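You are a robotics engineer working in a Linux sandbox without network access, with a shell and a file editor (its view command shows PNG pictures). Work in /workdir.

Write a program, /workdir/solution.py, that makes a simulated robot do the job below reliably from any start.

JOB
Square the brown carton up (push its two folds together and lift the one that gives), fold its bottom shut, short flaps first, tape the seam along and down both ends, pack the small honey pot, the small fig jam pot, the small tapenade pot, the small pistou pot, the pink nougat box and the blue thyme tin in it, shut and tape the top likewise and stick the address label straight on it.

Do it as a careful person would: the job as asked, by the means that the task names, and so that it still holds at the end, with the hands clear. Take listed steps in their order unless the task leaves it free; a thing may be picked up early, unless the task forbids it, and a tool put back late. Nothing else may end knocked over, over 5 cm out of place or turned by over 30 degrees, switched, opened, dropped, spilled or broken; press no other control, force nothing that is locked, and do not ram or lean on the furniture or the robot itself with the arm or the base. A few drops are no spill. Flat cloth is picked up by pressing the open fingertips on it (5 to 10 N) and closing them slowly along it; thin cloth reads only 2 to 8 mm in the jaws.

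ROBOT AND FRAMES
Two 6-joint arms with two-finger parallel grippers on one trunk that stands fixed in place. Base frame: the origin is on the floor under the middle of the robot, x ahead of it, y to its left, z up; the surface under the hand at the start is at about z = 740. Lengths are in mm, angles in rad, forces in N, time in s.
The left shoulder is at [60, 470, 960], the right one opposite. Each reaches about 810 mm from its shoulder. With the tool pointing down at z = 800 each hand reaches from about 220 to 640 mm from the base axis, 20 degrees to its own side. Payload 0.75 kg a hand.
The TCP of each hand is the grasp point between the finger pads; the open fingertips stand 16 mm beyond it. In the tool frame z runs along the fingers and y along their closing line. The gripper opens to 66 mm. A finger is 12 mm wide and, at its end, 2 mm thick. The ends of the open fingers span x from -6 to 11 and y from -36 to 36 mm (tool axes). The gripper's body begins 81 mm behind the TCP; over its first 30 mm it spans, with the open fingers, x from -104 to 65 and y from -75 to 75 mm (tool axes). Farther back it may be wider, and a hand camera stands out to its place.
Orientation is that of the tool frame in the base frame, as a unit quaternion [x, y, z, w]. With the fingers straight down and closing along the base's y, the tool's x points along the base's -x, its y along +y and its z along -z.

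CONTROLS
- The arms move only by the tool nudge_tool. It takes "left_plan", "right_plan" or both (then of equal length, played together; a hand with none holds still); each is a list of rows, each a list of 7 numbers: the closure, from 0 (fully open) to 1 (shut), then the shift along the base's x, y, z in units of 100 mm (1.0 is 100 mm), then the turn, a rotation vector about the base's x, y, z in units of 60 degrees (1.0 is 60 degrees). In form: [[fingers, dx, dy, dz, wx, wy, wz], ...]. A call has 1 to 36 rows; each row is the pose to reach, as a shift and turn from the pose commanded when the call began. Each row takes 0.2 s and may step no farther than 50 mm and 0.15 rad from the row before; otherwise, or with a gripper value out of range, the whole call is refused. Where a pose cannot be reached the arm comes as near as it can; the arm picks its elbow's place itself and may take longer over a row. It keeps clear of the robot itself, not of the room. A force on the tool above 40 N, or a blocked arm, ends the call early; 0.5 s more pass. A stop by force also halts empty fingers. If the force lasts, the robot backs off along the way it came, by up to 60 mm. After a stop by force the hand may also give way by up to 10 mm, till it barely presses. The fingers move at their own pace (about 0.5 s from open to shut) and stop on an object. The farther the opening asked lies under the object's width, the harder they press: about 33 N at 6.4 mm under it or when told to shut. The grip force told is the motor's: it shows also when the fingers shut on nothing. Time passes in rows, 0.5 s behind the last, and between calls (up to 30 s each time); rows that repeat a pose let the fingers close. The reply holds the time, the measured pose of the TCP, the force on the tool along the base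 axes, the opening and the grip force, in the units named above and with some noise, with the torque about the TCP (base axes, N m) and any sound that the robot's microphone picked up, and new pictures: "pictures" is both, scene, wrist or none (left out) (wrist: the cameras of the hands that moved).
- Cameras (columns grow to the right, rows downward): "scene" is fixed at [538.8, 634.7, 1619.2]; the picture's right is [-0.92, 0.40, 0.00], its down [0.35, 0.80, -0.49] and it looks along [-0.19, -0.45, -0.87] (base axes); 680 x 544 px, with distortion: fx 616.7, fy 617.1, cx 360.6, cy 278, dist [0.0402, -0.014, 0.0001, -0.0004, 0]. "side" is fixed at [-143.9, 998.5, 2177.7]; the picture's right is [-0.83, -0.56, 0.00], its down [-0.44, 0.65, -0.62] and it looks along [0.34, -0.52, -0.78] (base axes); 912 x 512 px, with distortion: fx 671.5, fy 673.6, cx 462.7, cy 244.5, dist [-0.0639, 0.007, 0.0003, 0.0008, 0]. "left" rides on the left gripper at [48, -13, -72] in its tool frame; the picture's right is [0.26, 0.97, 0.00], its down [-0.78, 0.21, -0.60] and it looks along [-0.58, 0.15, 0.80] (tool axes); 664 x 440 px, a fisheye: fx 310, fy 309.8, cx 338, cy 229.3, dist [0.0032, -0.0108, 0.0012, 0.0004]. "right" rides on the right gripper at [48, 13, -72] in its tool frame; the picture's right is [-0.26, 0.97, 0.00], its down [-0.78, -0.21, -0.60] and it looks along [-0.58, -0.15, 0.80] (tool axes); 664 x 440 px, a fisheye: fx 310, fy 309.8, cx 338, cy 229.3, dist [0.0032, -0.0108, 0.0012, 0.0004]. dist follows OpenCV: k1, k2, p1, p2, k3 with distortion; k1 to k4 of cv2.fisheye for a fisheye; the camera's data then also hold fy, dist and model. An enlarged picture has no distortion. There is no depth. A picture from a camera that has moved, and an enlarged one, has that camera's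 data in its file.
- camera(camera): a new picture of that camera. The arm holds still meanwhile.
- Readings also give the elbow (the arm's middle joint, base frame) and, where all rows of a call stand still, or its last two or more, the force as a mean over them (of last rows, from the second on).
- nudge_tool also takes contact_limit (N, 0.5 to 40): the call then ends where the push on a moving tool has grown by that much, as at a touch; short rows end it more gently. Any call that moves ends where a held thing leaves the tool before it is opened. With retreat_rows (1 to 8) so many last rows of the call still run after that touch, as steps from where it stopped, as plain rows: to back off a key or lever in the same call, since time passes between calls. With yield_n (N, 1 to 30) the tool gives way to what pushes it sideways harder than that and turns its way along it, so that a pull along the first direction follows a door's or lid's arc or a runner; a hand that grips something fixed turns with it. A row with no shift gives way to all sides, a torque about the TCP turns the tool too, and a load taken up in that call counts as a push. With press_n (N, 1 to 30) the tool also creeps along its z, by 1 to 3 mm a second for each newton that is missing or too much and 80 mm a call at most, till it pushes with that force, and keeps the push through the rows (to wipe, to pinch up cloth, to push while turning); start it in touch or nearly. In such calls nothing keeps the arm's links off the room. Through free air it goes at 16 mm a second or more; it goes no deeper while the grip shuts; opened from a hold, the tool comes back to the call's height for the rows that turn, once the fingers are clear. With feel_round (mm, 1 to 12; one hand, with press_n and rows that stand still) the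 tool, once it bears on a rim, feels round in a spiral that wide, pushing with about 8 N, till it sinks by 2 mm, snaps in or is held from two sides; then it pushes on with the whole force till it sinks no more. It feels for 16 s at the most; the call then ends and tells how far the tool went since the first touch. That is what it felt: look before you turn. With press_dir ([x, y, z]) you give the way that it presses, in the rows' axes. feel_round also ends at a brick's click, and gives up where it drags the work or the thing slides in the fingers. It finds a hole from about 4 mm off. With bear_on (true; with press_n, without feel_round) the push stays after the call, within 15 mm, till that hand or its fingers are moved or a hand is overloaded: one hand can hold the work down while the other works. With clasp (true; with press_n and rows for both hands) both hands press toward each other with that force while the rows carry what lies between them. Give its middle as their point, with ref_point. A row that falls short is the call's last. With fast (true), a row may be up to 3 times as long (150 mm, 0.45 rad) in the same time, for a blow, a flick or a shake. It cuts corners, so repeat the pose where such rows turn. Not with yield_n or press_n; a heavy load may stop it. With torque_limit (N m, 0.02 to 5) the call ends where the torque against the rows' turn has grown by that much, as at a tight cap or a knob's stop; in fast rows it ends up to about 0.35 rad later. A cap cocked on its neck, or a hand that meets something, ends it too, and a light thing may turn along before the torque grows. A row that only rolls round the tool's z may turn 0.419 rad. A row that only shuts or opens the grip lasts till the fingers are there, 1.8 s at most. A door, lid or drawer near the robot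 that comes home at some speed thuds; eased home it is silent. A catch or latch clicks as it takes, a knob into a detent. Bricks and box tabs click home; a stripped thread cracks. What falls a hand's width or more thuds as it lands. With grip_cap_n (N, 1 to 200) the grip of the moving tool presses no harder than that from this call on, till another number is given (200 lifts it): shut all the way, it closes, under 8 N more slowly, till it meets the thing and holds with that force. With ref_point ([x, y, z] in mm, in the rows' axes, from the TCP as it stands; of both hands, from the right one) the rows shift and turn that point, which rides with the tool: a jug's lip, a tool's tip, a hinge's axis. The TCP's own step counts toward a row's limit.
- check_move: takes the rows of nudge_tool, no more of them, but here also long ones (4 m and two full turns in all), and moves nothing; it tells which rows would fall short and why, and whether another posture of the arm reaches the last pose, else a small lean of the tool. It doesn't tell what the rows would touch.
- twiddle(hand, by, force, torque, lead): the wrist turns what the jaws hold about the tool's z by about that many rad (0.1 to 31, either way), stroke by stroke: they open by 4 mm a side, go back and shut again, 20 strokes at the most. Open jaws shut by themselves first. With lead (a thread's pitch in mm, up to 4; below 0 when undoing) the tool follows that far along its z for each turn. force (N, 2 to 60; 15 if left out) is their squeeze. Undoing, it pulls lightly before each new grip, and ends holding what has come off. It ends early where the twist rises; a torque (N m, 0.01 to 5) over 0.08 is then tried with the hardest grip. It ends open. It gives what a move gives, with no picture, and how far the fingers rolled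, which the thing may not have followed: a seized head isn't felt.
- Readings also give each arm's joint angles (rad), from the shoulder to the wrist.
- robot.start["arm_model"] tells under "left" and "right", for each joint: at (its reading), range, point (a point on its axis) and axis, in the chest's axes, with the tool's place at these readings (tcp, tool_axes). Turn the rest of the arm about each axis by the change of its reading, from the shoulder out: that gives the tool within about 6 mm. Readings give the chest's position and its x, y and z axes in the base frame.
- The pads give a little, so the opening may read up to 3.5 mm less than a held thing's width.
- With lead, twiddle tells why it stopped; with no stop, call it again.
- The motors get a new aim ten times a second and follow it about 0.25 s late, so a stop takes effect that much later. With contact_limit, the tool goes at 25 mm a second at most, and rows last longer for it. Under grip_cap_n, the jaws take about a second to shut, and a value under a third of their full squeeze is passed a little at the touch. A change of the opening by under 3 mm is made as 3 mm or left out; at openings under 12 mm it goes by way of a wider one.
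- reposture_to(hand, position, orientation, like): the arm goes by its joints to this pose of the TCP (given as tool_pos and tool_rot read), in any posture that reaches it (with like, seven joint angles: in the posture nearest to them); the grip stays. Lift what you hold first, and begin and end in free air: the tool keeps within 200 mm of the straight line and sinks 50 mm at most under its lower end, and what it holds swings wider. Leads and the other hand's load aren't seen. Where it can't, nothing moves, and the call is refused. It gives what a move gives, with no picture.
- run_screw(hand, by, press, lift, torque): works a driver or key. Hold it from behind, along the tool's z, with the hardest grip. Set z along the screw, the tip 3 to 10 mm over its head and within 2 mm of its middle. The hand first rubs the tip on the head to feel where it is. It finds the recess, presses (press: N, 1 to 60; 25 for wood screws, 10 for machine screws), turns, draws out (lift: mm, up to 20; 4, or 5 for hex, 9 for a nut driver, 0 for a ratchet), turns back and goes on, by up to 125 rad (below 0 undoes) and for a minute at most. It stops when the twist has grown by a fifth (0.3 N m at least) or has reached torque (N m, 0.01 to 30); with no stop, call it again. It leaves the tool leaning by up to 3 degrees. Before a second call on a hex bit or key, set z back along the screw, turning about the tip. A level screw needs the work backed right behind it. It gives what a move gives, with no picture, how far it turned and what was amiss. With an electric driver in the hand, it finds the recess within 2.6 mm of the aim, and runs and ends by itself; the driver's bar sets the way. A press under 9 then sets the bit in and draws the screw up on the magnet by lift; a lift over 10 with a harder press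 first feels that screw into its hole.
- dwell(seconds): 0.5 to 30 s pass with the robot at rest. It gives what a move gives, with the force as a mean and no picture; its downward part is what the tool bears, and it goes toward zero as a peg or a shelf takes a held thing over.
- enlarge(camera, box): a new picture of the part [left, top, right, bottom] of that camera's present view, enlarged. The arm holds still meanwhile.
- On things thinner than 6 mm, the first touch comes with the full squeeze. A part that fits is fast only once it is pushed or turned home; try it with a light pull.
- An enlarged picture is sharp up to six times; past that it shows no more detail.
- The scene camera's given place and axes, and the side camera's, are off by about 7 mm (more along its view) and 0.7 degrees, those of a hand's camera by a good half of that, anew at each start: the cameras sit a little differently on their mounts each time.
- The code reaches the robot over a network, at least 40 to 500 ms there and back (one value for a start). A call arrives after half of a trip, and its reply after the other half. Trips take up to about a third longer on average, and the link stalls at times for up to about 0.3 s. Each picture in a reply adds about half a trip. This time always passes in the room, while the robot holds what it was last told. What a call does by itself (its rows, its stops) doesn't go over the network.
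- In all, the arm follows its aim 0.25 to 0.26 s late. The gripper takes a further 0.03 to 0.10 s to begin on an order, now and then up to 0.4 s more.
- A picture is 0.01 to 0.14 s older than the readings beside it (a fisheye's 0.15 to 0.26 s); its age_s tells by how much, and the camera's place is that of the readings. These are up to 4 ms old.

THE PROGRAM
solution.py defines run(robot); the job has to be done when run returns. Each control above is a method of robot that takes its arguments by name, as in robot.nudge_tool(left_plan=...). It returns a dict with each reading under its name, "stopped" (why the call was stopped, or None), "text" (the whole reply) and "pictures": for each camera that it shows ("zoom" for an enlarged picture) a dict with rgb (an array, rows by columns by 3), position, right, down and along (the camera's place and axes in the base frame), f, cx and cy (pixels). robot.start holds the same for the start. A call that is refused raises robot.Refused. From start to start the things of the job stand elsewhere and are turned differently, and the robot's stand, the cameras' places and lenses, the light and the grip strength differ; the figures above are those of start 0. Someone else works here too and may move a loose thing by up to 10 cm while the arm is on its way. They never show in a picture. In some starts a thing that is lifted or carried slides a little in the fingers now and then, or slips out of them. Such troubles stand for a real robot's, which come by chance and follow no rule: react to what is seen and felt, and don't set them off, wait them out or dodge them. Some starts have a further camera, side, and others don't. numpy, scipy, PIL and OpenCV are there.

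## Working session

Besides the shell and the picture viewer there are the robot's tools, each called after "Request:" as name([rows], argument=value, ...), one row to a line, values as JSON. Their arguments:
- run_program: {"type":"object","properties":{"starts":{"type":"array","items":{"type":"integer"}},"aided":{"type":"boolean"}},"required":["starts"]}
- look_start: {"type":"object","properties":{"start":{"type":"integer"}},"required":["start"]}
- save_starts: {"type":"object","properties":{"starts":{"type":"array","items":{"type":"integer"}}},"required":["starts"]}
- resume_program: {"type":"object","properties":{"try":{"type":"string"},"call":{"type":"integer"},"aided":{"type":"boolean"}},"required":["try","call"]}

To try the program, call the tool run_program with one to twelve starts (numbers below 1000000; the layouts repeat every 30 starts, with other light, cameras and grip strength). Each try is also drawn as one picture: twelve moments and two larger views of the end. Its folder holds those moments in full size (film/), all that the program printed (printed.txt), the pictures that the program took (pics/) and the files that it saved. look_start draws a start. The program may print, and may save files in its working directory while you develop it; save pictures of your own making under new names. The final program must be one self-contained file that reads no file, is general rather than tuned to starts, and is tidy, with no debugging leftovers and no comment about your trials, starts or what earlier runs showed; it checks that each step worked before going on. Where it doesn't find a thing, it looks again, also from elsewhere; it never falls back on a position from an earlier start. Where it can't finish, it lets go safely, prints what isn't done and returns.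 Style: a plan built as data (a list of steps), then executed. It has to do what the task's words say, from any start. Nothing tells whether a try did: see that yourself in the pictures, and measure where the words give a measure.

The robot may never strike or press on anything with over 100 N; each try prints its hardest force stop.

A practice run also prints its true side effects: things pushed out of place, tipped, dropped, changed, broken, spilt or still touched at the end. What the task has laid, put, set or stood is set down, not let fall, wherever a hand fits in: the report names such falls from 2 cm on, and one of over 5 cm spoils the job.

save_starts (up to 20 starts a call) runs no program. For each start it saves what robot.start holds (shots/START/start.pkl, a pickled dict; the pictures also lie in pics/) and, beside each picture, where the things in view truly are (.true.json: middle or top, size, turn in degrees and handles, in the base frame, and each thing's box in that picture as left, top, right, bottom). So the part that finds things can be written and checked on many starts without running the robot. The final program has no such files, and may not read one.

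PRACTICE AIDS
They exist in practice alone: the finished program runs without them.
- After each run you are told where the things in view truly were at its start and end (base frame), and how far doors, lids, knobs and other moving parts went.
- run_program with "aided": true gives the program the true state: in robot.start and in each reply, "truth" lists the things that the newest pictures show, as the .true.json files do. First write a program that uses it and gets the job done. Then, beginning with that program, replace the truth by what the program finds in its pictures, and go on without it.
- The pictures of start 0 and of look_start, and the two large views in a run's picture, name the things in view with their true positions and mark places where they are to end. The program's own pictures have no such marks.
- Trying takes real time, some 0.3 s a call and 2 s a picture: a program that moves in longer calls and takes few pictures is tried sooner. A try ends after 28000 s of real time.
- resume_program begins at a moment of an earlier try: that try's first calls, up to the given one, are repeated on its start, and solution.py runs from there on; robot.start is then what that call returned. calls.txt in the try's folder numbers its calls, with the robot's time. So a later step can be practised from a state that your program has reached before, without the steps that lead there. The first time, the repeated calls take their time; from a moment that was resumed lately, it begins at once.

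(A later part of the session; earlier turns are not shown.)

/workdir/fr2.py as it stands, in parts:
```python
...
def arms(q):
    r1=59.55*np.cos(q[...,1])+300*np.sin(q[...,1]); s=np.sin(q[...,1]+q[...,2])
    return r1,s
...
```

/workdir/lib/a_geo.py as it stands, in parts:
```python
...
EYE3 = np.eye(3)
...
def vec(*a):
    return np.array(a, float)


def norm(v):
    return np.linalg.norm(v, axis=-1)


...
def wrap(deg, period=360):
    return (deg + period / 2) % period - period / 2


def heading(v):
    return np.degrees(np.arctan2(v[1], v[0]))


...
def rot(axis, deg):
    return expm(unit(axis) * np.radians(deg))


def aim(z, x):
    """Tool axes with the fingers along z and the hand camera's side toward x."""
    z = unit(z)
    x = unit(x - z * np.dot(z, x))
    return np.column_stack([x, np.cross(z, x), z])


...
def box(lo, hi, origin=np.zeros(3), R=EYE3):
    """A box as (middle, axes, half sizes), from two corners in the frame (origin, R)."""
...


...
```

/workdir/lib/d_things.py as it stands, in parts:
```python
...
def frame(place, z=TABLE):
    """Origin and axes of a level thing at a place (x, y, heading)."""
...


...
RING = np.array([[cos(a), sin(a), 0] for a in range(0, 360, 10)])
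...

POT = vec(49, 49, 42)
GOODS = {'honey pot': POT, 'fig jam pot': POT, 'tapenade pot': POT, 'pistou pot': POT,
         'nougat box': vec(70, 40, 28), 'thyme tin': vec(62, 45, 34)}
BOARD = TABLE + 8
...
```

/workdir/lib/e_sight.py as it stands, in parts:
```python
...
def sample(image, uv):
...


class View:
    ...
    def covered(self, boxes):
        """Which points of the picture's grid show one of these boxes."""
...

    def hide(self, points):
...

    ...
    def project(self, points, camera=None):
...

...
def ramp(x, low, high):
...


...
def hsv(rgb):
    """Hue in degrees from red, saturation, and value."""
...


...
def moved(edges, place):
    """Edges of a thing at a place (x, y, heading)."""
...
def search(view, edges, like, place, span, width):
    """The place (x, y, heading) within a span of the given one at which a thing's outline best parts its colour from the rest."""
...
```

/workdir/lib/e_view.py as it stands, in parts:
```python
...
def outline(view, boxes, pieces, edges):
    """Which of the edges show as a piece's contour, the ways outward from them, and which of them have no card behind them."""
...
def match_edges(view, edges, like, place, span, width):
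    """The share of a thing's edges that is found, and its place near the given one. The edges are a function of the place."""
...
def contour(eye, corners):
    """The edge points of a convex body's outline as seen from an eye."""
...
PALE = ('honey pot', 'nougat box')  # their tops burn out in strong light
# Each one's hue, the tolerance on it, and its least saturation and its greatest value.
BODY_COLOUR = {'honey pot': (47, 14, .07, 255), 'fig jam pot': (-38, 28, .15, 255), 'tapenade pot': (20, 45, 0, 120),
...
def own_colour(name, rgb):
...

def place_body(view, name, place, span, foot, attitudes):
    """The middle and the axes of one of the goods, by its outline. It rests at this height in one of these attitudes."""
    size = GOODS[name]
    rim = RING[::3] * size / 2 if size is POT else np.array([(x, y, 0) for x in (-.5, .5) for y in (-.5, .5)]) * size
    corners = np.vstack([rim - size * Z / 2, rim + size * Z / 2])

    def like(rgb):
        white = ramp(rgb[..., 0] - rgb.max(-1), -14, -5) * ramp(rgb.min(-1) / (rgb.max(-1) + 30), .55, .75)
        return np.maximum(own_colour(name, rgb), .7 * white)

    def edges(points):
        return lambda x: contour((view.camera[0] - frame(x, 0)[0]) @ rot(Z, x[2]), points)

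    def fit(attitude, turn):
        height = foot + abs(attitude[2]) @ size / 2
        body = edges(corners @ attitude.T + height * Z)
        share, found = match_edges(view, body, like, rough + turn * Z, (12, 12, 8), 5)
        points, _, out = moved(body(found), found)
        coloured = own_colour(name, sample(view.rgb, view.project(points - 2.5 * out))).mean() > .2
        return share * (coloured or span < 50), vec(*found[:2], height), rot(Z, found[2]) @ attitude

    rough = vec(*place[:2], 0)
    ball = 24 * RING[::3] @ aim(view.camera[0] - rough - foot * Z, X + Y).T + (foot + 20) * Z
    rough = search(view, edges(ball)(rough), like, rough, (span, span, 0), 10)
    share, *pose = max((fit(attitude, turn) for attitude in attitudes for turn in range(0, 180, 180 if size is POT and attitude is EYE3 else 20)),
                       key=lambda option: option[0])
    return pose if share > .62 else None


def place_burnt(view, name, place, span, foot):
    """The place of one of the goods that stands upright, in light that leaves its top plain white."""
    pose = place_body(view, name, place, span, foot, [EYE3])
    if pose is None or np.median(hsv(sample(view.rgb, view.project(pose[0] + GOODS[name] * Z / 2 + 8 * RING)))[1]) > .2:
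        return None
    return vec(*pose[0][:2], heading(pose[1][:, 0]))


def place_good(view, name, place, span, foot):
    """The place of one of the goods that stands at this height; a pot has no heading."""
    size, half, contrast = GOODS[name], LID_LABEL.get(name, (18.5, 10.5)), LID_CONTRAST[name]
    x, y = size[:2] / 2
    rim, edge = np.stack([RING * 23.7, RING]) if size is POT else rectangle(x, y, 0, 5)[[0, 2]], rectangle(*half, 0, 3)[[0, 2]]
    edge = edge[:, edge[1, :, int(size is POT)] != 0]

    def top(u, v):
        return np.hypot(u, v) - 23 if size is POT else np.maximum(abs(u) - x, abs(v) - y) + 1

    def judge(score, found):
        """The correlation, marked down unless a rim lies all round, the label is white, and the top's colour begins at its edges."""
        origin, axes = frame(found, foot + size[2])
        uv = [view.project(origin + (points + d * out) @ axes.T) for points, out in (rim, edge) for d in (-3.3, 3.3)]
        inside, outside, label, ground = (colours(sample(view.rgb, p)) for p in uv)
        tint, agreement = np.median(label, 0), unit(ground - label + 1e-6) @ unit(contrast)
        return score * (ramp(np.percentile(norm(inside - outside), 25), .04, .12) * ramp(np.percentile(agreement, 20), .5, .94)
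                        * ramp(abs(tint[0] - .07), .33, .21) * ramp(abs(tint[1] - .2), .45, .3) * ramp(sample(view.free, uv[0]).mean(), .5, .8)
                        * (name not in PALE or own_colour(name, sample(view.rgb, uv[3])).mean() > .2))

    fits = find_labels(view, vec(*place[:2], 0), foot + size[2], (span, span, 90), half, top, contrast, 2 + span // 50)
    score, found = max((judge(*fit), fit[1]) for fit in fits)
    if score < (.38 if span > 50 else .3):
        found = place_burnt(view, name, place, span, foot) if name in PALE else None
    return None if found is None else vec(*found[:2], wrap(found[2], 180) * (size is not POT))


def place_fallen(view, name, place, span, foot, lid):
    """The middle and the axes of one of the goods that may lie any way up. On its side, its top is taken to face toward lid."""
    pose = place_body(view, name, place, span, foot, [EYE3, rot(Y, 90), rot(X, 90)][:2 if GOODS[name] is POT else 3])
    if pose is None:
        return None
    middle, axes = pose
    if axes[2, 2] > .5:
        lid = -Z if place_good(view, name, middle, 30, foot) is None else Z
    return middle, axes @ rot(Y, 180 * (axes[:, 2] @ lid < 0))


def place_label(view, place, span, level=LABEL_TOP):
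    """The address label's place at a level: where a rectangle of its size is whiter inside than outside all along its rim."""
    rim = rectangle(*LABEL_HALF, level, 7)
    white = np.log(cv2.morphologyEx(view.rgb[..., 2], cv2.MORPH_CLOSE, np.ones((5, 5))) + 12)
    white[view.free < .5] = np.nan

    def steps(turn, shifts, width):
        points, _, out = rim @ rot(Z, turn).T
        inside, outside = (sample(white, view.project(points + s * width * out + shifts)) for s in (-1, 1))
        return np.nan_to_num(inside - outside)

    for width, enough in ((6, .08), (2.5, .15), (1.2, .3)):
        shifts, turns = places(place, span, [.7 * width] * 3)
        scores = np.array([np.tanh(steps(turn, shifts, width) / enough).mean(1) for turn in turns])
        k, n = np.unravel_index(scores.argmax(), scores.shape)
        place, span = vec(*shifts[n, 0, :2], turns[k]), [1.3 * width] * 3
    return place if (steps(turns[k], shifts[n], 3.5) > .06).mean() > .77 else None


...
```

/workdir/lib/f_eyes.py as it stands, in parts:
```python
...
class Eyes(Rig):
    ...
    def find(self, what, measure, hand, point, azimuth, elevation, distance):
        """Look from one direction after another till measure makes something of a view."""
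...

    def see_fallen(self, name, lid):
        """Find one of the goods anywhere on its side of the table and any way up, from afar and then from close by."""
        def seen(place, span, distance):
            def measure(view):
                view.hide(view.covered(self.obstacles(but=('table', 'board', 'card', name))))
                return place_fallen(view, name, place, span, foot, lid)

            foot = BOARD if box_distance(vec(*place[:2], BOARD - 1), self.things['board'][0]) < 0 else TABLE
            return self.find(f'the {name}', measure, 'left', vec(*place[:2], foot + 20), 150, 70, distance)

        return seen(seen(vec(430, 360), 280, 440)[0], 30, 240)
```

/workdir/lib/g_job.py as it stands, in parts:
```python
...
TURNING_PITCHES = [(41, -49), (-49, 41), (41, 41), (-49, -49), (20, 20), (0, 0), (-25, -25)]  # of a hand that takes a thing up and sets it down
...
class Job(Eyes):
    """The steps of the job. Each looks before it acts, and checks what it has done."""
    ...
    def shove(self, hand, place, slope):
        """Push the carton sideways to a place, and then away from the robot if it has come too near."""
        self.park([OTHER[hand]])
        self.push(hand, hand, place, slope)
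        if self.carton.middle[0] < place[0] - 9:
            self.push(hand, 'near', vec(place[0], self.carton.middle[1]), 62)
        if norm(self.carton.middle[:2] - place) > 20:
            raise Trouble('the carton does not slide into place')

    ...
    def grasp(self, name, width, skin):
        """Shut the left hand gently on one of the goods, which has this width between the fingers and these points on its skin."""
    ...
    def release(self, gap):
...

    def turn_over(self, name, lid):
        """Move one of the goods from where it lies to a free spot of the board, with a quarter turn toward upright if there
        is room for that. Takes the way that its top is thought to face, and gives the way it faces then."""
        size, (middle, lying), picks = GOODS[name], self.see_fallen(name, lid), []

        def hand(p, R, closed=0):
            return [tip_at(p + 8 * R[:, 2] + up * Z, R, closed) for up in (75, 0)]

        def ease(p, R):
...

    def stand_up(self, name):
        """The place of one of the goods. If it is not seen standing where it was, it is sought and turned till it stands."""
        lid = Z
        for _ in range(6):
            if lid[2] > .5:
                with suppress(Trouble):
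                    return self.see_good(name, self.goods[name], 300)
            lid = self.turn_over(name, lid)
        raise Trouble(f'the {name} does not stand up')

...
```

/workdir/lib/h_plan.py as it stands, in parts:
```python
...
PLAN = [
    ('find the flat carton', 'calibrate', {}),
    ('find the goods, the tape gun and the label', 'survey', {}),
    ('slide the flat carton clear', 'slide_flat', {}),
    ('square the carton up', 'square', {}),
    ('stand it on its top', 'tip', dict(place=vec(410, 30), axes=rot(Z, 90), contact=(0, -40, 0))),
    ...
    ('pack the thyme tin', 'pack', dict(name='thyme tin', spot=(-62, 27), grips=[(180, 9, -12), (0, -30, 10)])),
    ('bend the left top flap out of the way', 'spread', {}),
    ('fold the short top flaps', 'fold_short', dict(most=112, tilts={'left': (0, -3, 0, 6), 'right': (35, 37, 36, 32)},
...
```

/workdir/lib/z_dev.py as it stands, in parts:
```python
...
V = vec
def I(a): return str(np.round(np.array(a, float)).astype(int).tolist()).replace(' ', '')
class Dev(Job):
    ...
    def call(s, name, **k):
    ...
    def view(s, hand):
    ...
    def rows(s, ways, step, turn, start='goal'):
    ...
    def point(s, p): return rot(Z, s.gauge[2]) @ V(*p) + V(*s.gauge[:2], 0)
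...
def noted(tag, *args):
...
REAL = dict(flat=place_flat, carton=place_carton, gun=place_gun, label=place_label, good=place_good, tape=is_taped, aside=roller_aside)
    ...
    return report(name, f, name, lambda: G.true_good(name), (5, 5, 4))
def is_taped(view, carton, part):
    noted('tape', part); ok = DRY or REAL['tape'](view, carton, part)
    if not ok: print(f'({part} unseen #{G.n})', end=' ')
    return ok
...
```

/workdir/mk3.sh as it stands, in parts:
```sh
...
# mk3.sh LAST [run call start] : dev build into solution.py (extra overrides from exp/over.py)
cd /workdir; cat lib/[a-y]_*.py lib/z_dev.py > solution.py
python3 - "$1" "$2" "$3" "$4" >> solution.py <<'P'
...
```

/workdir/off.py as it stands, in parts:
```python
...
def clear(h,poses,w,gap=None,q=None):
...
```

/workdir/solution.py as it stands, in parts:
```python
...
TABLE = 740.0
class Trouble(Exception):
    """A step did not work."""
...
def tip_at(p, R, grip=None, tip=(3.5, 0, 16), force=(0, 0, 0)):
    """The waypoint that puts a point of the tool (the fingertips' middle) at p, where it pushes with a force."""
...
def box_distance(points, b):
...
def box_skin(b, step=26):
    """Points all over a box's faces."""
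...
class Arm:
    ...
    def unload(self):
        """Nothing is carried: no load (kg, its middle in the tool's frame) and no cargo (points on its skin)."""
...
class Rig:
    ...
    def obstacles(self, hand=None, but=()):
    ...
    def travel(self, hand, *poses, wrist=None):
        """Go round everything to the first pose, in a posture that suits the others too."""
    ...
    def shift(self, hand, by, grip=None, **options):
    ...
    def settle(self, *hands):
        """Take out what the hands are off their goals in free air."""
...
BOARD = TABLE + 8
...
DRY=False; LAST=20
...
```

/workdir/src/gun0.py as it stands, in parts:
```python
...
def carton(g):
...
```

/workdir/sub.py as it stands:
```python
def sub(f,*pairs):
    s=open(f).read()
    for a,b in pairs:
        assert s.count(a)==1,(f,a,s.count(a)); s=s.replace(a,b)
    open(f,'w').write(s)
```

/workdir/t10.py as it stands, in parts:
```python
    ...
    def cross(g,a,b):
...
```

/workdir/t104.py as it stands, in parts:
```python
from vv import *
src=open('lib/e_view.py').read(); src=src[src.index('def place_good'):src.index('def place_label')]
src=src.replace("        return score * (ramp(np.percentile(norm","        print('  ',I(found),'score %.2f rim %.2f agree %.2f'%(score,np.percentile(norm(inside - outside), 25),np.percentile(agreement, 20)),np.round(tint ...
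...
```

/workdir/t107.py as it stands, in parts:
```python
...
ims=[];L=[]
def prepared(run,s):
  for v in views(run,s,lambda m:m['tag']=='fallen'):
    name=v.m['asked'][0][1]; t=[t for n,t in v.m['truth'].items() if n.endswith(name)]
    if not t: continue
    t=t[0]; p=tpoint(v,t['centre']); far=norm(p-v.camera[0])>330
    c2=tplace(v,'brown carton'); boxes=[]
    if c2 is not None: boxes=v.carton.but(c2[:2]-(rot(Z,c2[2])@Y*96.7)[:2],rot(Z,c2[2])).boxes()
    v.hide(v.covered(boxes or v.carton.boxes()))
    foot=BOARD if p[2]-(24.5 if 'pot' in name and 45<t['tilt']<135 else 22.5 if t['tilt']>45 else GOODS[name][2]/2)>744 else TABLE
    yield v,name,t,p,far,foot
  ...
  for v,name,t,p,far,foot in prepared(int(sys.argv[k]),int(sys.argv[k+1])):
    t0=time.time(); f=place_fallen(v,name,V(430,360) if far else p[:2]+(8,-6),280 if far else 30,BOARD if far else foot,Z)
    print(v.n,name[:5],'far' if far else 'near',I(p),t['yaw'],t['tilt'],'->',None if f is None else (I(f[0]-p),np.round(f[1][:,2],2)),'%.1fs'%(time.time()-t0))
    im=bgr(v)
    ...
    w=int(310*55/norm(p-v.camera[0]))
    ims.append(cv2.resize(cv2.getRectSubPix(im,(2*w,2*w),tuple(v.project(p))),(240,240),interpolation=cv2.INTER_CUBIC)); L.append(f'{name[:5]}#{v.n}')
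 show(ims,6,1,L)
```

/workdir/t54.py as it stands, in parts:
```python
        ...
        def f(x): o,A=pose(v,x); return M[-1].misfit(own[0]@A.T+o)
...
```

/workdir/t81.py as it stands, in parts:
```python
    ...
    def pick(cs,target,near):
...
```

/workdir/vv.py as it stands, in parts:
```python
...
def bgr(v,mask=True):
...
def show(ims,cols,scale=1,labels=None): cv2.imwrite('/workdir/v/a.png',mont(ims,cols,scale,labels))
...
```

```bash
cd /workdir && python3 - <<'E'
from sub import sub
s=open('lib/e_view.py').read()
a=s.index('def place_body'); b=s.index('def place_burnt')
s=s[:a]+'''def find_ball(view, like, place, span, foot):
    """Where a thing about the size of the goods best stands out by a likeness."""
    place = vec(*place[:2], 0)
    ball = 24 * RING[::3] @ aim(view.camera[0] - place - foot * Z, X + Y).T + (foot + 20) * Z
    return search(view, contour(view.camera[0] - place, ball), like, place, (span, span, 0), 10)


def place_body(view, name, place, span, foot, attitudes):
    """The middle and the axes of one of the goods, by its outline. It rests at this height in one of these attitudes."""
    size = GOODS[name]
    rim = RING[::3] * size / 2 if size is POT else np.array([(x, y, 0) for x in (-.5, .5) for y in (-.5, .5)]) * size
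    corners = np.vstack([rim - size * Z / 2, rim + size * Z / 2])

    def like(rgb):
        white = ramp(rgb[..., 0] - rgb.max(-1), -14, -5) * ramp(rgb.min(-1) / (rgb.max(-1) + 30), .55, .75)
        return np.maximum(own_colour(name, rgb), .7 * white)

    def fit(attitude, turn):
        def edges(x):
            return contour((view.camera[0] - frame(x, 0)[0]) @ rot(Z, x[2]), corners @ attitude.T + height * Z)

        height = foot + abs(attitude[2]) @ size / 2
        share, found = match_edges(view, edges, like, rough + turn * Z, (size[0] - 37, size[0] - 37, 8), 5)
        points, _, out = moved(edges(found), found)
        coloured = own_colour(name, sample(view.rgb, view.project(points - 2.5 * out))).mean() > .2
        return share * (coloured or span < 40), vec(*found[:2], height), rot(Z, found[2]) @ attitude

    rough = find_ball(view, like, place, span, foot)
    share, *pose = max((fit(attitude, turn) for attitude in attitudes for turn in range(0, 180, 180 if size is POT and attitude is EYE3 else 20)),
                       key=lambda option: option[0])
    SH.append(share)
    return pose if share > .62 else None
SH=[]


'''+s[b:]
a=s.index('def place_fallen'); b=s.index('def place_label')
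s=s[:a]+'''def place_fallen(view, name, place, span, foot, lid):
    """The middle and the axes of one of the goods that may lie any way up. On its side, a pot's top is its lighter end,
    and the top of the others is taken to face toward lid."""
    size = GOODS[name]
    for _ in range(1 + span // 100):
        rough = find_ball(view, lambda rgb: own_colour(name, rgb), place, span, foot)
        if pose := place_body(view, name, rough, 40, foot, [EYE3, rot(Y, 90), rot(X, 90)][:2 if size is POT else 3]):
            break
        view.hide(view.covered([box((-30, -30, 0), (30, 30, 40), *frame(rough, foot))]))
    else:
        return None
    middle, axes = pose
    if axes[2, 2] > .5:
        lid = -Z if place_good(view, name, middle, 30, foot) is None else Z
    elif size is POT:
        arc = middle + 23.5 * RING[np.arange(-5, 6)] @ aim(axes[:, 2], view.camera[0] - middle).T
        lid = sum(end * np.median(sample(view.rgb, view.project(arc + 17 * end)).sum(-1)) for end in (axes[:, 2], -axes[:, 2]))
    return middle, axes @ rot(Y, 180 * (axes[:, 2] @ lid < 0))


'''+s[b:]
open('lib/e_view.py','w').write(s)
sub('t107.py',("280 if far else 30","280 if far else 40"),("t0=time.time(); f=","t0=time.time(); SH.clear(); f="),("'%.1fs'%(time.time()-t0))","np.round(SH,2),'%.0fs'%(time.time()-t0))"),("I(p),t['yaw'],t['tilt']","t['tilt']"),("    ims.append(cv2","    if f is None or norm((f[0]-p)[:2])>(12 if far else 4): ims.append(cv2"),("; L.append(f'{name[:5]}#{v.n}')","; L.append(f'{name[:5]}#{v.n}')"),("np.round(f[1][:,2],2)","I(10*f[1][:,2])"))
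E
export OMP_NUM_THREADS=1; (python3 t107.py 102 6016 > t0.log; cp v/a.png v/b.png) ; python3 t107.py 103 5029 104 5032 105 5036 > t1.log; paste t0.log <(sed -n 1,18p t1.log) <(sed -n 19,36p t1.log) | tr -d "'" | sed 's/ ->//g; s/  */ /g'; sed -n 37,50p t1.log
```

```text
303 honey far 90 ([3,-1,0], [-8,6,0]) [1.] 1s	303 honey far 90 ([10,170,4], [0,0,10]) [0.8 0.8] 1s	298 honey far 0 ([-5,3,8], [0,0,10]) [0.9] 1s
306 honey near 90 ([2,-1,0], [-8,6,0]) [0.9] 1s	306 honey near 90 ([-1,-1,-1], [-2,-10,0]) [1.] 1s	301 honey near 0 ([0,0,0], [0,0,10]) [1.] 1s
309 honey near 90 ([1,0,0], [-8,5,0]) [0.7] 1s	309 honey near 90 ([-1,0,-1], [-2,-10,0]) [1.] 1s	304 honey near 0 ([-1,0,0], [0,0,10]) [0.9] 1s
328 fig j far 90 ([-6,-1,8], [-2,10,0]) [0.7] 1s	328 fig j far 0 ([-2,1,8], [0,0,10]) [0.7] 1s	323 fig j far 0 ([-1,-2,12], [6,8,0]) [0.8] 1s
331 fig j near 90 ([2,-2,0], [10,2,0]) [0.9] 1s	331 fig j near 0 ([-1,-1,0], [0,0,10]) [0.7] 1s	326 fig j near 0 ([0,0,0], [0,0,10]) [0.8] 1s
334 fig j near 90 None [0.6] 1s	334 fig j near 0 ([-2,-1,0], [0,0,10]) [0.7] 1s	329 fig j near 0 ([-1,0,0], [0,0,10]) [0.7] 1s
353 tapen far 90 ([2,2,8], [-6,8,0]) [0.5 0.9] 2s	353 tapen far 90 None [0. 0.4 0. ] 3s	348 tapen far 90 None [0.5 0.6 0.5] 3s
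356 tapen near 90 ([0,-2,0], [-5,8,0]) [1.] 1s	356 tapen near 90 None [0.4] 1s	351 tapen near 90 ([0,0,0], [7,8,0]) [0.7] 1s
361 tapen near 90 ([1,-1,0], [-6,8,0]) [0.8] 1s	359 tapen near 90 None [0.5] 1s	354 tapen near 90 None [0.4] 1s
376 pisto far 0 ([4,-1,0], [0,0,10]) [0.4 0.7] 2s	378 pisto far 0 None [0.5 0.6 0.5] 3s	373 pisto far 90 ([-1,0,8], [6,8,0]) [0.7] 1s
379 pisto near 0 ([2,-4,0], [0,0,10]) [0.8] 1s	381 pisto near 0 None [0.6] 1s	376 pisto near 90 ([-1,0,0], [-8,6,0]) [0.8] 1s
382 pisto near 0 None [0.6] 1s	384 pisto near 0 ([-2,-3,0], [0,0,10]) [0.7] 1s	379 pisto near 90 ([-1,0,0], [-7,7,0]) [0.7] 1s
402 nouga far 0 None [0.6 0. 0. ] 8s	407 nouga far 0 ([-1,-1,0], [0,0,10]) [0.9] 3s	399 nouga far 0 ([1,-2,8], [0,0,10]) [0.8] 3s
405 nouga near 0 ([2,0,0], [0,0,10]) [1. 1.] 4s	410 nouga near 0 ([-2,-1,0], [0,0,10]) [0.9] 3s	402 nouga near 0 ([-1,-1,0], [0,0,10]) [0.9] 3s
408 nouga near 0 ([2,0,0], [0,0,10]) [1. 1.] 4s	413 nouga near 0 ([-2,0,0], [0,0,10]) [0.8 0.8] 4s	405 nouga near 0 ([-1,-1,0], [0,0,10]) [0.8] 3s
431 thyme far 0 ([3,-1,0], [0,0,10]) [0.5 0.7] 6s	433 thyme far 0 None [0.6 0.3 0. ] 8s	425 thyme far 90 None [0.6 0.3 0. ] 8s
434 thyme near 0 None [0.3] 3s	436 thyme near 0 ([-1,-2,0], [0,0,10]) [0.9] 3s	428 thyme near 90 ([0,0,0], [10,2,0]) [0.9] 3s
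437 thyme near 0 ([2,0,0], [0,0,10]) [0.7] 3s	439 thyme near 0 None [0.4] 3s	431 thyme near 90 ([0,0,0], [10,2,0]) [0.9] 3s
286 honey far 90 -> ('[-66,-9,0]', '[-6,-8,0]') [0.7] 1s
289 honey near 90 -> None [0.6] 1s
292 honey near 90 -> ('[1,-1,0]', '[3,-9,0]') [0.8] 1s
311 fig j far 0 -> None [0.6 0.  0. ] 3s
314 fig j near 0 -> None [0.6] 1s
317 fig j near 0 -> None [0.6] 1s
```

```bash
cd /workdir && cat > t110.py <<'E'
from t107 import *
# pot profile from outlines
D=[]
for run,s in((102,6016),(103,5029),(104,5032),(105,5036)):
  for v,name,t,p,far,foot in prepared(run,s):
    if far or 'pot' not in name: continue
    f=place_fallen(copy.copy(v),name,p[:2],40,foot,Z)
    if f: D.append((v,name,f))
def like(name): return lambda rgb: np.maximum(own_colour(name, rgb), .7*ramp(rgb[..., 0] - rgb.max(-1), -14, -5) * ramp(rgb.min(-1) / (rgb.max(-1) + 30), .55, .75))
for prof in ([(24.5,-21),(24.5,21)],[(22,-21),(24.5,-17),(24.5,10),(23.7,21)],[(21,-21),(24.5,-15),(24.5,10),(23.7,21)],[(21,-21),(24,-17),(24,21)],[(20,-21),(23,-19),(24.5,-15),(24.5,8),(24,21)],[(22.5,-21),(24.5,-19),(24.5,21)],[(22,-21),(24.5,-18),(24.5,12),(23,21)],[(21,-21),(23.5,-18),(23.5,21)]):
    sh=[]
    for v,name,(m,A) in D:
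        c=np.vstack([RING[::2]*r+z*Z for r,z in prof])@A.T+m[2]*Z
        sh.append(match_edges(v,lambda x:contour((v.camera[0]-frame(x,0)[0])@rot(Z,x[2]),c),like(name),V(*m[:2],0),(3,3,2),5)[0])
    print(prof,np.round([np.mean(sh),np.min(sh)],2).tolist(),I(100*np.array(sh)))
E
export OMP_NUM_THREADS=1; python3 t110.py
```

```text
[(24.5, -21), (24.5, 21)] [0.76, 0.54] [85,67,81,91,80,69,94,92,63,67,96,81,81,62,64,62,54,77]
[(22, -21), (24.5, -17), (24.5, 10), (23.7, 21)] [0.86, 0.62] [87,79,92,97,80,90,100,100,74,72,98,94,92,76,62,94,77,85]
[(21, -21), (24.5, -15), (24.5, 10), (23.7, 21)] [0.86, 0.59] [78,76,90,91,82,94,95,95,78,78,98,94,90,84,59,96,82,88]
[(21, -21), (24, -17), (24, 21)] [0.86, 0.6] [81,78,100,97,76,94,93,98,71,77,100,98,90,81,60,87,79,87]
[(20, -21), (23, -19), (24.5, -15), (24.5, 8), (24, 21)] [0.86, 0.58] [79,78,86,94,81,90,98,96,75,76,100,94,88,80,58,94,80,94]
[(22.5, -21), (24.5, -19), (24.5, 21)] [0.85, 0.61] [85,81,86,94,86,83,100,100,73,69,98,96,88,65,61,93,81,81]
[(22, -21), (24.5, -18), (24.5, 12), (23, 21)] [0.87, 0.68] [87,80,88,91,86,94,94,96,77,77,98,92,88,85,68,94,76,85]
[(21, -21), (23.5, -18), (23.5, 21)] [0.81, 0.61] [67,61,98,91,78,96,80,93,79,73,79,92,88,85,66,88,62,83]
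```

```bash
cd /workdir && python3 - <<'E'
from sub import sub
sub('lib/e_view.py',("""    rim = RING[::3] * size / 2 if size is POT else np.array([(x, y, 0) for x in (-.5, .5) for y in (-.5, .5)]) * size
    corners = np.vstack([rim - size * Z / 2, rim + size * Z / 2])
""","""    corners = POT_SKIN if size is POT else np.array([*product((-.5, .5), repeat=3)]) * size
"""))
sub('lib/d_things.py',("POT = vec(49, 49, 42)\n","POT = vec(49, 49, 42)\nPOT_SKIN = np.vstack([radius * RING[::2] + end * z * Z for radius, z in ((24.5, 16), (22.6, 21)) for end in (-1, 1)])\n"))
E
export OMP_NUM_THREADS=1; (python3 t107.py 102 6016 105 5036 > t0.log) & python3 t107.py 103 5029 104 5032 > t1.log; wait;  cat t0.log t1.log | grep None | tr -d "'" | sed 's/ ->//g; s/  */ /g'; python3 t97.py 0 & python3 t97.py 1; wait; python3 t98.py
```

```text
402 nouga far 0 None [0.6 0. 0. ] 9s
434 thyme near 0 None [0.3] 3s
353 tapen far 90 None [0. 0.4 0. ] 3s
356 tapen near 90 None [0.5] 1s
359 tapen near 90 None [0.4] 1s
378 pisto far 0 None [0.6 0.6 0.4] 3s
381 pisto near 0 None [0.5] 1s
433 thyme far 0 None [0.6 0.3 0. ] 9s
439 thyme near 0 None [0.4] 3s
348 tapen far 90 None [0.6 0.6 0.6] 3s
354 tapen near 90 None [0.5] 1s
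425 thyme far 90 None [0.6 0.3 0. ] 9s
1 honey  wide 45: l45 b0 f45 | hover 19: l19 b0 f19 | in 19: l19 b0 f19
1 nougat wide 62: l53 b3 f56 | hover 22: l20 b2 f22 | in 20: l19 b0 f19
1.01 honey  wide 37: l7 b11[(84,0),(10,0),(83,0),(83,0)] f18[(84,0),(10,0),(83,0),(83,0)] | hover 0: l0 b0 f0 | in 0: l0 b0 f0
1.01 nougat wide 37: l0 b4 f4 | hover 0: l0 b0 f0 | in 0: l0 b0 f0
1.5 honey  wide 45: l33[(119,0)] b4[(81,0),(83,0),(83,0)] f37[(81,0),(83,0),(83,0),(119,0)] | hover 19: l16 b0 f16 | in 19: l19 b0 f19
1.5 nougat wide 62: l1 b19[(32,0)] f20[(32,0)] | hover 22: l1 b20 f21 | in 20: l5 b12 f17
time 0.8146590297775609
```

```bash
cd /workdir && diff old/lib101/e_view.py lib/e_view.py | grep '^<' | cut -c1-190
```

```text
< def fit_edges(view, edges, like, place, span, width):
<     """A thing's place near the given one, from its edges as a function of the place; None if too few of them are found."""
<     return found if matches[-1].share > .62 and matches[-1].count > 25 else None
< PALE = {'honey pot': (47, 14), 'nougat box': (-8, 22)}  # goods whose tops burn out in strong light: their hue and its tolerance
<     hue, saturation, _ = hsv(rgb)
<     middle, tolerance = PALE.get(name, (0, 180))
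<     return ramp(abs(wrap(hue - middle)) - tolerance, 6, 0) * ramp(saturation, .03, .07) ** (name in PALE)
< def place_by_outline(view, name, place, span, foot):
<     """The place of one of the pale goods, by the outline of its white top and its coloured sides."""
<     rim = RING[::3] * size / 2 if size is POT else np.array([(x, y, 0) for x in (-.5, .5) for y in (-.5, .5)]) * size
<         return np.maximum(own_colour(name, rgb), .8 * ramp(rgb.min(-1), 225, 245))
< 
<     def edges(place):
<         origin, axes = frame(place, 0)
<         return contour((view.camera[0] - origin) @ axes, np.vstack([rim + foot * Z, rim + (foot + size[2]) * Z]))
<     for turn in [0] if size is POT else place[2] + vec(0, 30, -30, 60, -60, 90):
<         found = fit_edges(view, edges, like, vec(*place[:2], turn), (span, span, 10 * (size is not POT)), 7)
<         if found is not None:
<             points, _, out = moved(edges(found), found)
<             if span < 50 or own_colour(name, sample(view.rgb, view.project(points - 2.5 * out))).mean() > .2:
<                 return found
<     return None
<                         * ramp(own_colour(name, sample(view.rgb, uv[3])).mean(), .1, .3))
<         found = place_by_outline(view, name, place, span, foot) if name in PALE else None
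```

```bash
cd /workdir && python3 - <<'E'
from sub import sub
s=open('lib/e_view.py').read()
a=s.index("# Each one's hue"); b=s.index('def place_good')
s=s[:a]+'''# Each one's hue, the tolerance on it, and its least saturation; the tapenade pot is dark, and its lid grey.
BODY_COLOUR = {'honey pot': (47, 14, .07), 'fig jam pot': (-38, 28, .15), 'tapenade pot': (20, 45, 0),
               'pistou pot': (100, 24, .2), 'nougat box': (-8, 22, .07), 'thyme tin': (-152, 25, .33)}


def own_colour(name, rgb):
    (hue, saturation, value), (middle, tolerance, least) = hsv(rgb), BODY_COLOUR[name]
    near = ramp(abs(wrap(hue - middle)) - tolerance, 6, 0)
    return near * ramp(saturation - least, -.04, 0) if least else np.maximum(near, ramp(saturation, .3, .15)) * ramp(value, 150, 120)


def burnt(rgb):
    return .8 * ramp(rgb.min(-1), 225, 245)


def paper(rgb):
    return .7 * ramp(rgb[..., 0] - rgb.max(-1), -14, -5) * ramp(rgb.min(-1) / (rgb.max(-1) + 30), .55, .75)


def place_body(view, name, place, span, foot, attitudes, white):
    """The middle and the axes of one of the goods, by its outline. It rests at this height in one of these attitudes,
    and shows its own colour and this kind of white."""
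    size = GOODS[name]
    corners = POT_SKIN if size is POT else np.array([*product((-.5, .5), repeat=3)]) * size

    def like(rgb):
        return np.maximum(own_colour(name, rgb), white(rgb))

    def fit(attitude, turn):
        def edges(x):
            return contour((view.camera[0] - frame(x, 0)[0]) @ rot(Z, x[2]), corners @ attitude.T + height * Z)

        height = foot + abs(attitude[2]) @ size / 2
        share, found = match_edges(view, edges, like, vec(*place[:2], turn), (span, span, 0), 7)
        points, _, out = moved(edges(found), found)
        coloured = own_colour(name, sample(view.rgb, view.project(points - 2.5 * out))).mean() > .2
        return share * (coloured or span <= 30), vec(*found[:2], height), rot(Z, found[2]) @ attitude

    share, *pose = max((fit(attitude, turn) for attitude in attitudes for turn in range(0, 180, 180 if size is POT and attitude is EYE3 else 15)),
                       key=lambda option: option[0])
    SH.append(share)
    return pose if share > .62 else None
SH=[]


def place_burnt(view, name, place, span, foot):
    """The place of one of the goods that stands upright, in light that burns its top out."""
    pose = place_body(view, name, place, span, foot, [EYE3], burnt)
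    if pose is None or np.median(sample(view.rgb[..., 1], view.project(pose[0] + GOODS[name] * Z / 2 + 8 * RING))) < 235:
        return None
    return vec(*pose[0][:2], heading(pose[1][:, 0]))


'''+s[b:]
open('lib/e_view.py','w').write(s)
sub('lib/e_view.py',("""    size = GOODS[name]
    for _ in range(1 + span // 100):
        rough = find_ball(view, lambda rgb: own_colour(name, rgb), place, span, foot)
        if pose := place_body(view, name, rough, 40, foot, [EYE3, rot(Y, 90), rot(X, 90)][:2 if size is POT else 3]):
""","""    size, place = GOODS[name], vec(*place[:2], 0)
    ball = contour(view.camera[0] - place, 24 * RING[::3] @ aim(view.camera[0] - place - foot * Z, X + Y).T + (foot + 20) * Z)
    for _ in range(1 + span // 100):
        rough = search(view, ball, lambda rgb: own_colour(name, rgb), place, (span, span, 0), 10)
        if pose := place_body(view, name, rough, 40, foot, [EYE3, rot(Y, 90), rot(X, 90)][:2 if size is POT else 3], paper):
"""))
E
export OMP_NUM_THREADS=1; (python3 t107.py 102 6016 105 5036 > t0.log) & python3 t107.py 103 5029 104 5032 > t1.log; wait;  cat t0.log t1.log | grep None | tr -d "'" | sed 's/ ->//g; s/  */ /g'; python3 t97.py 0 & python3 t97.py 1; wait; python3 t98.py
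```

```text
402 nouga far 0 None [0.6 0. 0. ] 10s
434 thyme near 0 None [0.3] 3s
353 tapen far 90 None [0.5 0.3 0.6] 4s
359 tapen near 90 None [0.5] 1s
378 pisto far 0 None [0.6 0.5 0.5] 4s
381 pisto near 0 None [0.6] 1s
433 thyme far 0 None [0.6 0.3 0. ] 10s
439 thyme near 0 None [0.6] 3s
354 tapen near 90 None [0.5] 1s
425 thyme far 90 None [0.6 0.3 0. ] 10s
1 honey  wide 45: l45 b0 f45 | hover 19: l19 b0 f19 | in 19: l19 b0 f19
1 nougat wide 62: l53 b4 f57 | hover 22: l20 b0 f20 | in 20: l19 b0 f19
1.01 honey  wide 37: l7 b19[(10,0),(9,0),(9,0),(9,0)] f26[(10,0),(9,0),(9,0),(9,0)] | hover 0: l0 b0 f0 | in 0: l0 b0 f0
1.01 nougat wide 37: l0 b29[(11,2),(11,1),(11,1),(11,3)] f29[(11,2),(11,1),(11,1),(11,3)] | hover 0: l0 b0 f0 | in 0: l0 b0 f0
1.5 honey  wide 45: l33[(119,0)] b7[(81,0)] f40[(81,0),(119,0)] | hover 19: l16 b0 f16 | in 19: l19 b0 f19
1.5 nougat wide 62: l1 b38 f39 | hover 22: l1 b19[(20,90)] f20[(20,90)] | in 20: l5 b13 f18
time 0.8740312345325947
```

```bash
cd /workdir; cat > t111.py <<'E'
from t107 import *
ims=[]
for run,s in((102,6016),(103,5029),(104,5032)):
  for v,name,t,p,far,foot in prepared(run,s):
    if (run,v.n) not in((102,434),(103,433),(103,439),(104,425),(103,381),(104,354)): continue
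    w=int(310*70/norm(p-v.camera[0])); c=tuple(v.project(p))
    cut=lambda im:cv2.resize(cv2.getRectSubPix(im,(2*w,2*w),c),(200,200),interpolation=cv2.INTER_CUBIC)
    ims+=[cut(bgr(v,False)),cut(np.uint8(np.dstack([paper(v.rgb),own_colour(name,v.rgb),own_colour(name,v.rgb)])*255))]
show(ims,6,1)
E
python3 t111.py
```

```text
(no output)
```

View /workdir/v/a.png

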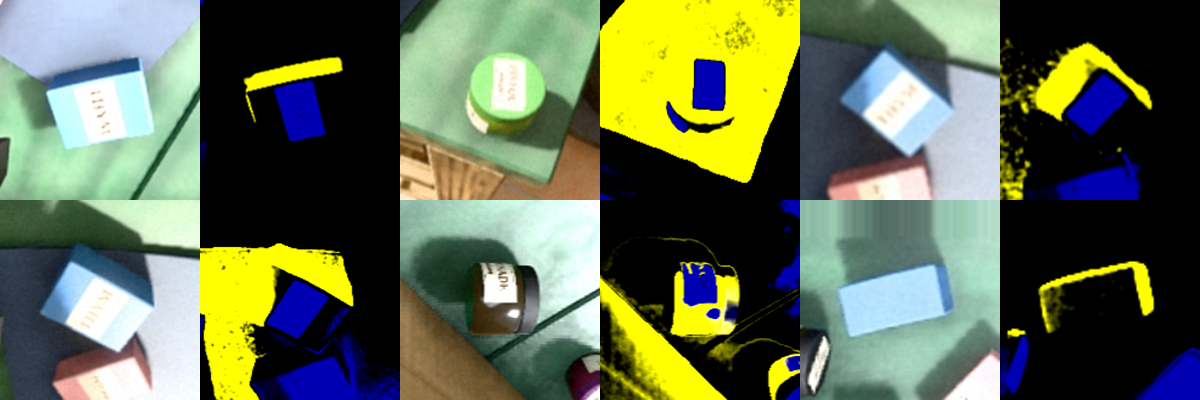

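```bash
cd /workdir && cat > t112.py <<'E'
from t107 import *
for run,s in((102,6016),(103,5029),(104,5032)):
  for v,name,t,p,far,foot in prepared(run,s):
    if far or name not in('thyme tin','pistou pot'): continue
    def stat(pts):
        h,sa,va=hsv(sample(v.rgb,v.project(pts))); k=sa*np.sqrt(va/255); m=abs(wrap(h-BODY_COLOUR[name][0]))<50
        return f'h{I(np.percentile(h[m],(10,50,90)))} k{I(100*np.percentile(k[m],(10,50,90)))}' if m.sum()>3 else '-'
    print(run,v.n,name[:5],'in',stat(np.vstack([p+r*RING for r in(8,14,20)])),'out',stat(np.vstack([p-15*Z+r*RING for r in(55,65,75)])))
E
python3 t112.py
```

```text
102 379 pisto in h[57,98,107] k[0,24,49] out h[127,132,139] k[21,24,31]
102 382 pisto in h[65,92,106] k[0,18,46] out h[119,127,134] k[13,19,26]
102 434 thyme in h[-180,-147,180] k[0,15,44] out h[-144,-141,-138] k[18,20,21]
102 437 thyme in h[-180,-150,180] k[0,16,38] out h[-141,-140,-137] k[12,15,17]
103 381 pisto in h[58,97,106] k[4,36,43] out h[110,118,124] k[19,20,24]
103 384 pisto in h[60,92,104] k[4,30,46] out h[95,106,120] k[12,17,22]
103 436 thyme in h[-159,-155,-149] k[1,32,34] out h[-148,-144,-139] k[12,15,17]
103 439 thyme in h[-174,-157,-125] k[0,14,33] out h[-148,-144,-137] k[6,10,19]
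104 376 pisto in h[79,86,123] k[27,41,65] out h[143,147,149] k[20,23,25]
104 379 pisto in h[76,86,123] k[25,42,62] out h[136,148,149] k[16,21,26]
104 428 thyme in h[-152,-150,-149] k[33,35,36] out h[-168,-151,165] k[20,24,38]
104 431 thyme in h[-152,-149,-148] k[32,33,52] out h[-130,161,166] k[10,13,21]
```

```bash
cd /workdir && python3 - <<'E'
from sub import sub
sub('lib/e_view.py',("'pistou pot': (100, 24, .2)","'pistou pot': (96, 24, .3)"),("(-152, 25, .33)","(-158, 20, .24)"),("(-38, 28, .15)","(-38, 28, .13)"),
("""    return near * ramp(saturation - least, -.04, 0) if least else np.maximum(near, ramp(saturation, .3, .15)) * ramp(value, 150, 120)
""","""    if least:
        return near * ramp(saturation * np.sqrt(value / 255) - least, -.04, 0)
    return np.maximum(near, ramp(saturation, .3, .15)) * ramp(value, 150, 120)
"""),("its least saturation;","how vivid it is at least;"))
E
export OMP_NUM_THREADS=1; (python3 t107.py 102 6016 105 5036 > t0.log) & python3 t107.py 103 5029 104 5032 > t1.log; wait;  cat t0.log t1.log | grep None | tr -d "'" | sed 's/ ->//g; s/  */ /g';  cat t0.log t1.log | grep near | grep -v None | tr -d "'" | sed 's/ ->//g; s/  */ /g; s/near //; s/ [0-9]*s$//' | paste - - - 
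```

```text
376 pisto far 0 None [0.6 0. 0. ] 4s
402 nouga far 0 None [0.6 0. 0. ] 10s
353 tapen far 90 None [0.5 0.3 0.6] 4s
359 tapen near 90 None [0.5] 1s
378 pisto far 0 None [0.6 0. 0. ] 4s
354 tapen near 90 None [0.5] 1s
306 honey 90 ([2,-1,0], [-8,6,0]) [0.9]	309 honey 90 ([1,0,0], [-8,6,0]) [0.8]	331 fig j 90 ([2,-2,0], [10,2,0]) [0.9]
334 fig j 90 ([2,-2,0], [10,2,0]) [0.6]	356 tapen 90 ([0,0,0], [8,6,0]) [0.9]	361 tapen 90 ([0,0,0], [-5,8,0]) [0.9]
379 pisto 0 ([2,-5,0], [0,0,10]) [0.8]	382 pisto 0 ([3,-2,0], [0,0,10]) [0.6]	405 nouga 0 ([2,0,0], [0,0,10]) [1. 1.]
408 nouga 0 ([2,0,0], [0,0,10]) [1. 1.]	434 thyme 0 ([2,0,0], [0,0,10]) [0.7]	437 thyme 0 ([2,0,0], [0,0,10]) [0.7]
289 honey 90 ([3,-1,0], [-3,9,0]) [0.8]	292 honey 90 ([2,-1,0], [-3,9,0]) [0.9]	314 fig j 0 ([3,-2,0], [0,0,10]) [0.7]
317 fig j 0 ([2,-1,0], [0,0,10]) [0.7]	306 honey 90 ([-1,-1,-1], [-2,-10,0]) [1.]	309 honey 90 ([-2,0,-1], [-2,-10,0]) [1.]
331 fig j 0 ([0,-2,0], [0,0,10]) [0.7]	334 fig j 0 ([0,-1,0], [0,0,10]) [0.8]	356 tapen 90 ([0,0,0], [-10,-2,0]) [0.7]
381 pisto 0 ([0,-1,3], [2,10,0]) [0.7]	384 pisto 0 ([0,-3,0], [0,0,10]) [0.7]	410 nouga 0 ([-2,-1,0], [0,0,10]) [0.9]
413 nouga 0 ([-2,0,0], [0,0,10]) [0.8 0.8]	436 thyme 0 ([-1,-3,0], [0,0,10]) [0.9]	439 thyme 0 ([-2,-1,0], [0,0,10]) [0.7]
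301 honey 0 ([0,-1,0], [0,0,10]) [0.8]	304 honey 0 ([-1,0,0], [0,0,10]) [0.9]	326 fig j 0 ([0,-2,0], [0,0,10]) [0.8]
329 fig j 0 ([0,0,0], [0,0,10]) [0.9]	351 tapen 90 ([0,0,0], [7,8,0]) [0.8]	376 pisto 90 ([-1,0,0], [-7,7,0]) [0.9]
379 pisto 90 ([-1,0,0], [-8,7,0]) [0.8]	402 nouga 0 ([-1,-1,0], [0,0,10]) [0.9]	405 nouga 0 ([-1,-1,0], [0,0,10]) [0.9]
428 thyme 90 ([0,0,0], [10,2,0]) [0.9]	431 thyme 90 ([-1,0,0], [10,2,0]) [1.]	
```

```bash
cd /workdir && python3 - <<'E'
from sub import sub
sub('lib/e_view.py',("    SH.append(share)\n",""),("SH=[]\n",""))
s=open('lib/f_eyes.py').read()
a=s.index('    def see_fallen')
s=s[:a]+'''    def fallen_in(self, view, name, place, span, lid):
        foot = BOARD if box_distance(vec(*place[:2], BOARD - 1), self.things['board'][0]) < 0 else TABLE
        view.hide(view.covered(self.obstacles(but=('table', 'board', 'card', name))))
        return place_fallen(view, name, place, span, foot, lid)

    def see_fallen(self, name, lid):
        """Find one of the goods anywhere on its side of the table and any way up, from afar and then from close by."""
        def seen(place, span, azimuth, distance):
            return self.find(f'the {name}', lambda view: self.fallen_in(view, name, place, span, lid), 'left',
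                             vec(*place[:2], BOARD + 15), azimuth, 70, distance)

        return seen(seen(vec(430, 340), 280, 150, 440)[0], 40, 110, 240)
'''
open('lib/f_eyes.py','w').write(s)
s=open('lib/g_job.py').read()
a=s.index('    def turn_over'); b=s.index('    def stand_up')
s=s[:a]+'''    def reach_for(self, name, middle, R, closed=0):
        """The left hand over and at one of the goods, and how easily it gets there."""
        way = [tip_at(middle + 8 * R[:, 2] + up * Z, R, closed) for up in (75, 0)]
        return self.ease('left', way, [name, 'board']), way

    def turning_grip(self, name, middle, lying):
        """The hand's axes as it takes one of the goods up and as it sets it down, so that it turns toward upright if there
        is room for that, and the width between the fingers."""
        size, picks = GOODS[name], []
        for turn, k, side in product(range(0, 180, 20) if size is POT and abs(lying[2, 2]) > .5 else [0], range(3), (1, -1)):
            axes = rot(Z, turn) @ lying
            for pitches in TURNING_PITCHES * int(size[k] < 50 and abs(axes[2, k]) < .5):
                before, after = (aim(-Z, side * np.cross(axes[:, k], Z)) @ rot(Y, pitch) for pitch in pitches)
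                _, y, z = (after @ before.T @ axes)[2]
                picks.append((self.reach_for(name, middle, before)[0] + .06 * z - .03 * abs(y), before, after, size[k]))
        return max(picks, key=lambda pick: pick[0])[1:]

    def turn_over(self, name, lid):
        """Move one of the goods from where it lies to a free spot of the board, turning it on the way.
        Takes the way that its top is thought to face, and gives the way it faces then."""
        size, seen = GOODS[name], self.see_fallen(name, lid)
        for _ in range(3):
            middle, lying = seen
            self.things[name] = [(middle, lying, size / 2)]
            before, after, width = self.turning_grip(name, middle, lying)
            self.travel('left', *self.reach_for(name, middle, before)[1])
            self.settle('left')
            seen = self.fallen_in(self.view('left'), name, middle, 40, lying[:, 2]) or seen
            if norm(seen[0] - middle) < 15 and abs(np.diag(seen[1].T @ lying))[2 * (size is POT):].min() > .97:
                break
        else:
            raise Trouble(f'it is not clear how the {name} lies')
        turned, (above, down) = after @ before.T @ lying, self.reach_for(name, seen[0], before, None)[1]
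        self.go(left=[above, down], step=8)
        self.grasp(name, width, box_skin((seen[0], lying, .45 * size), 15))
        puts = [(vec(*spot, BOARD + abs(turned[2]) @ size / 2 - 3), rot(Z, yaw)) for spot in self.spots for yaw in range(0, 360, 30)]
        end, yaw = max(puts, key=lambda put: self.reach_for(name, put[0], put[1] @ after)[0]
                       + (turned[2, 2] < .5) * self.reach_for(name, put[0], put[1] @ before)[0] / 4)
        try:
            self.go(left=above, step=15)
            way = self.reach_for(name, end, yaw @ after, 1)[1]
            self.travel('left', *way)
            self.settle('left')
            self.go(left=way[1], step=8)
        except Trouble:
            if self.arms['left'].load:
                self.go(left=[above, down], step=15)
            raise
        finally:
            self.release(66)
        self.shift('left', 75 * Z, step=15)
        self.goods[name], self.things[name] = end * [1, 1, 0], [(end, yaw @ turned, size / 2)]
        return yaw @ turned[:, 2]

'''+s[b:]
open('lib/g_job.py','w').write(s)
sub('lib/g_job.py',('''        """Push the carton sideways to a place, and then away from the robot if it has come too near."""
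''','''        """Push the carton sideways to a place, unless it is there, and then away from the robot if it has come too near."""
        if norm(self.carton.middle[:2] - place) < 20 and self.carton.middle[0] > place[0] - 12:
            return
'''))
sub('lib/h_plan.py',("    ('bend the left top flap","    ('push it back if it has been shifted', 'shove', dict(hand='right', place=vec(398, 75), slope=30)),\n    ('bend the left top flap"))
sub('lib/z_dev.py',("def is_taped(view, carton, part):","""REAL['fallen'] = place_fallen
def place_fallen(view, name, place, span, foot, lid):
    noted('fallen', name, place, span, foot, lid); f = REAL['fallen'](view, name, place, span, foot, lid); t = [t for n, t in G.now.items() if n.endswith(name)]
    print(f'<{span}#{G.n}', '-' if f is None else I(f[0] - G.point(t[0]['centre']) if t else f[0]) + I(10 * f[1][:, 2]), end='> '); return f
def is_taped(view, carton, part):"""))
E
cat > exp/drop.py <<'E'
# practice only: let the good go at a row of the carry
DROPS = {n: int(r) for n, r in zip(GOODS, np.random.default_rng(SEED).integers(11, 16, 6))}
_go = Dev.go
def tell(s, name):
    t = [t for n, t in s.known.items() if n.endswith(name)][0]; return f"{I(t['centre'])}t{t.get('tilt')}"
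def go(s, *a, **k):
    arm, name = s.arms['left'], PLAN[s.step][2].get('name')
    if name and arm.load and DROPS.get(name) and isinstance(k.get('left'), list) and len(k['left']) == 6 and not DRY:
        n = DROPS.pop(name); rows = Job.rows(s, {'left': k['left']}, 25, 6)['left'][:n]
        _go(s, left=[(p, R, g if j < n - 2 else .1, f) for j, (p, R, g, f) in enumerate(rows)], step=26, turn=6.1, limits={'grip_cap_n': 200})
        s.call('dwell', seconds=2); arm.unload(); raise Trouble(f'dropped {tell(s, name)}')
    return _go(s, *a, **k)
Dev.go = go
def turn_over(s, name, lid):
    print('\n TURN', tell(s, name), end=' '); r = Job.turn_over(s, name, lid); print('->', tell(s, name), I(10 * r), f'#{s.n}'); return r
Dev.turn_over = turn_over
def turning_grip(s, name, middle, lying):
    b, a, w = r = Job.turning_grip(s, name, middle, lying); print(f'grip{I(10 * b[:, 2])}>{I(10 * a[:, 2])} e{s.reach_for(name, middle, b)[0]:.2f}', end=' '); return r
Dev.turning_grip = turning_grip
E
(echo SEED=1; cat exp/drop.py) > exp/over.py; ./mk3.sh 21 92 284 5029; python3 -c "compile(open('solution.py').read(),'s','exec')"
```

```text
(no output)
```

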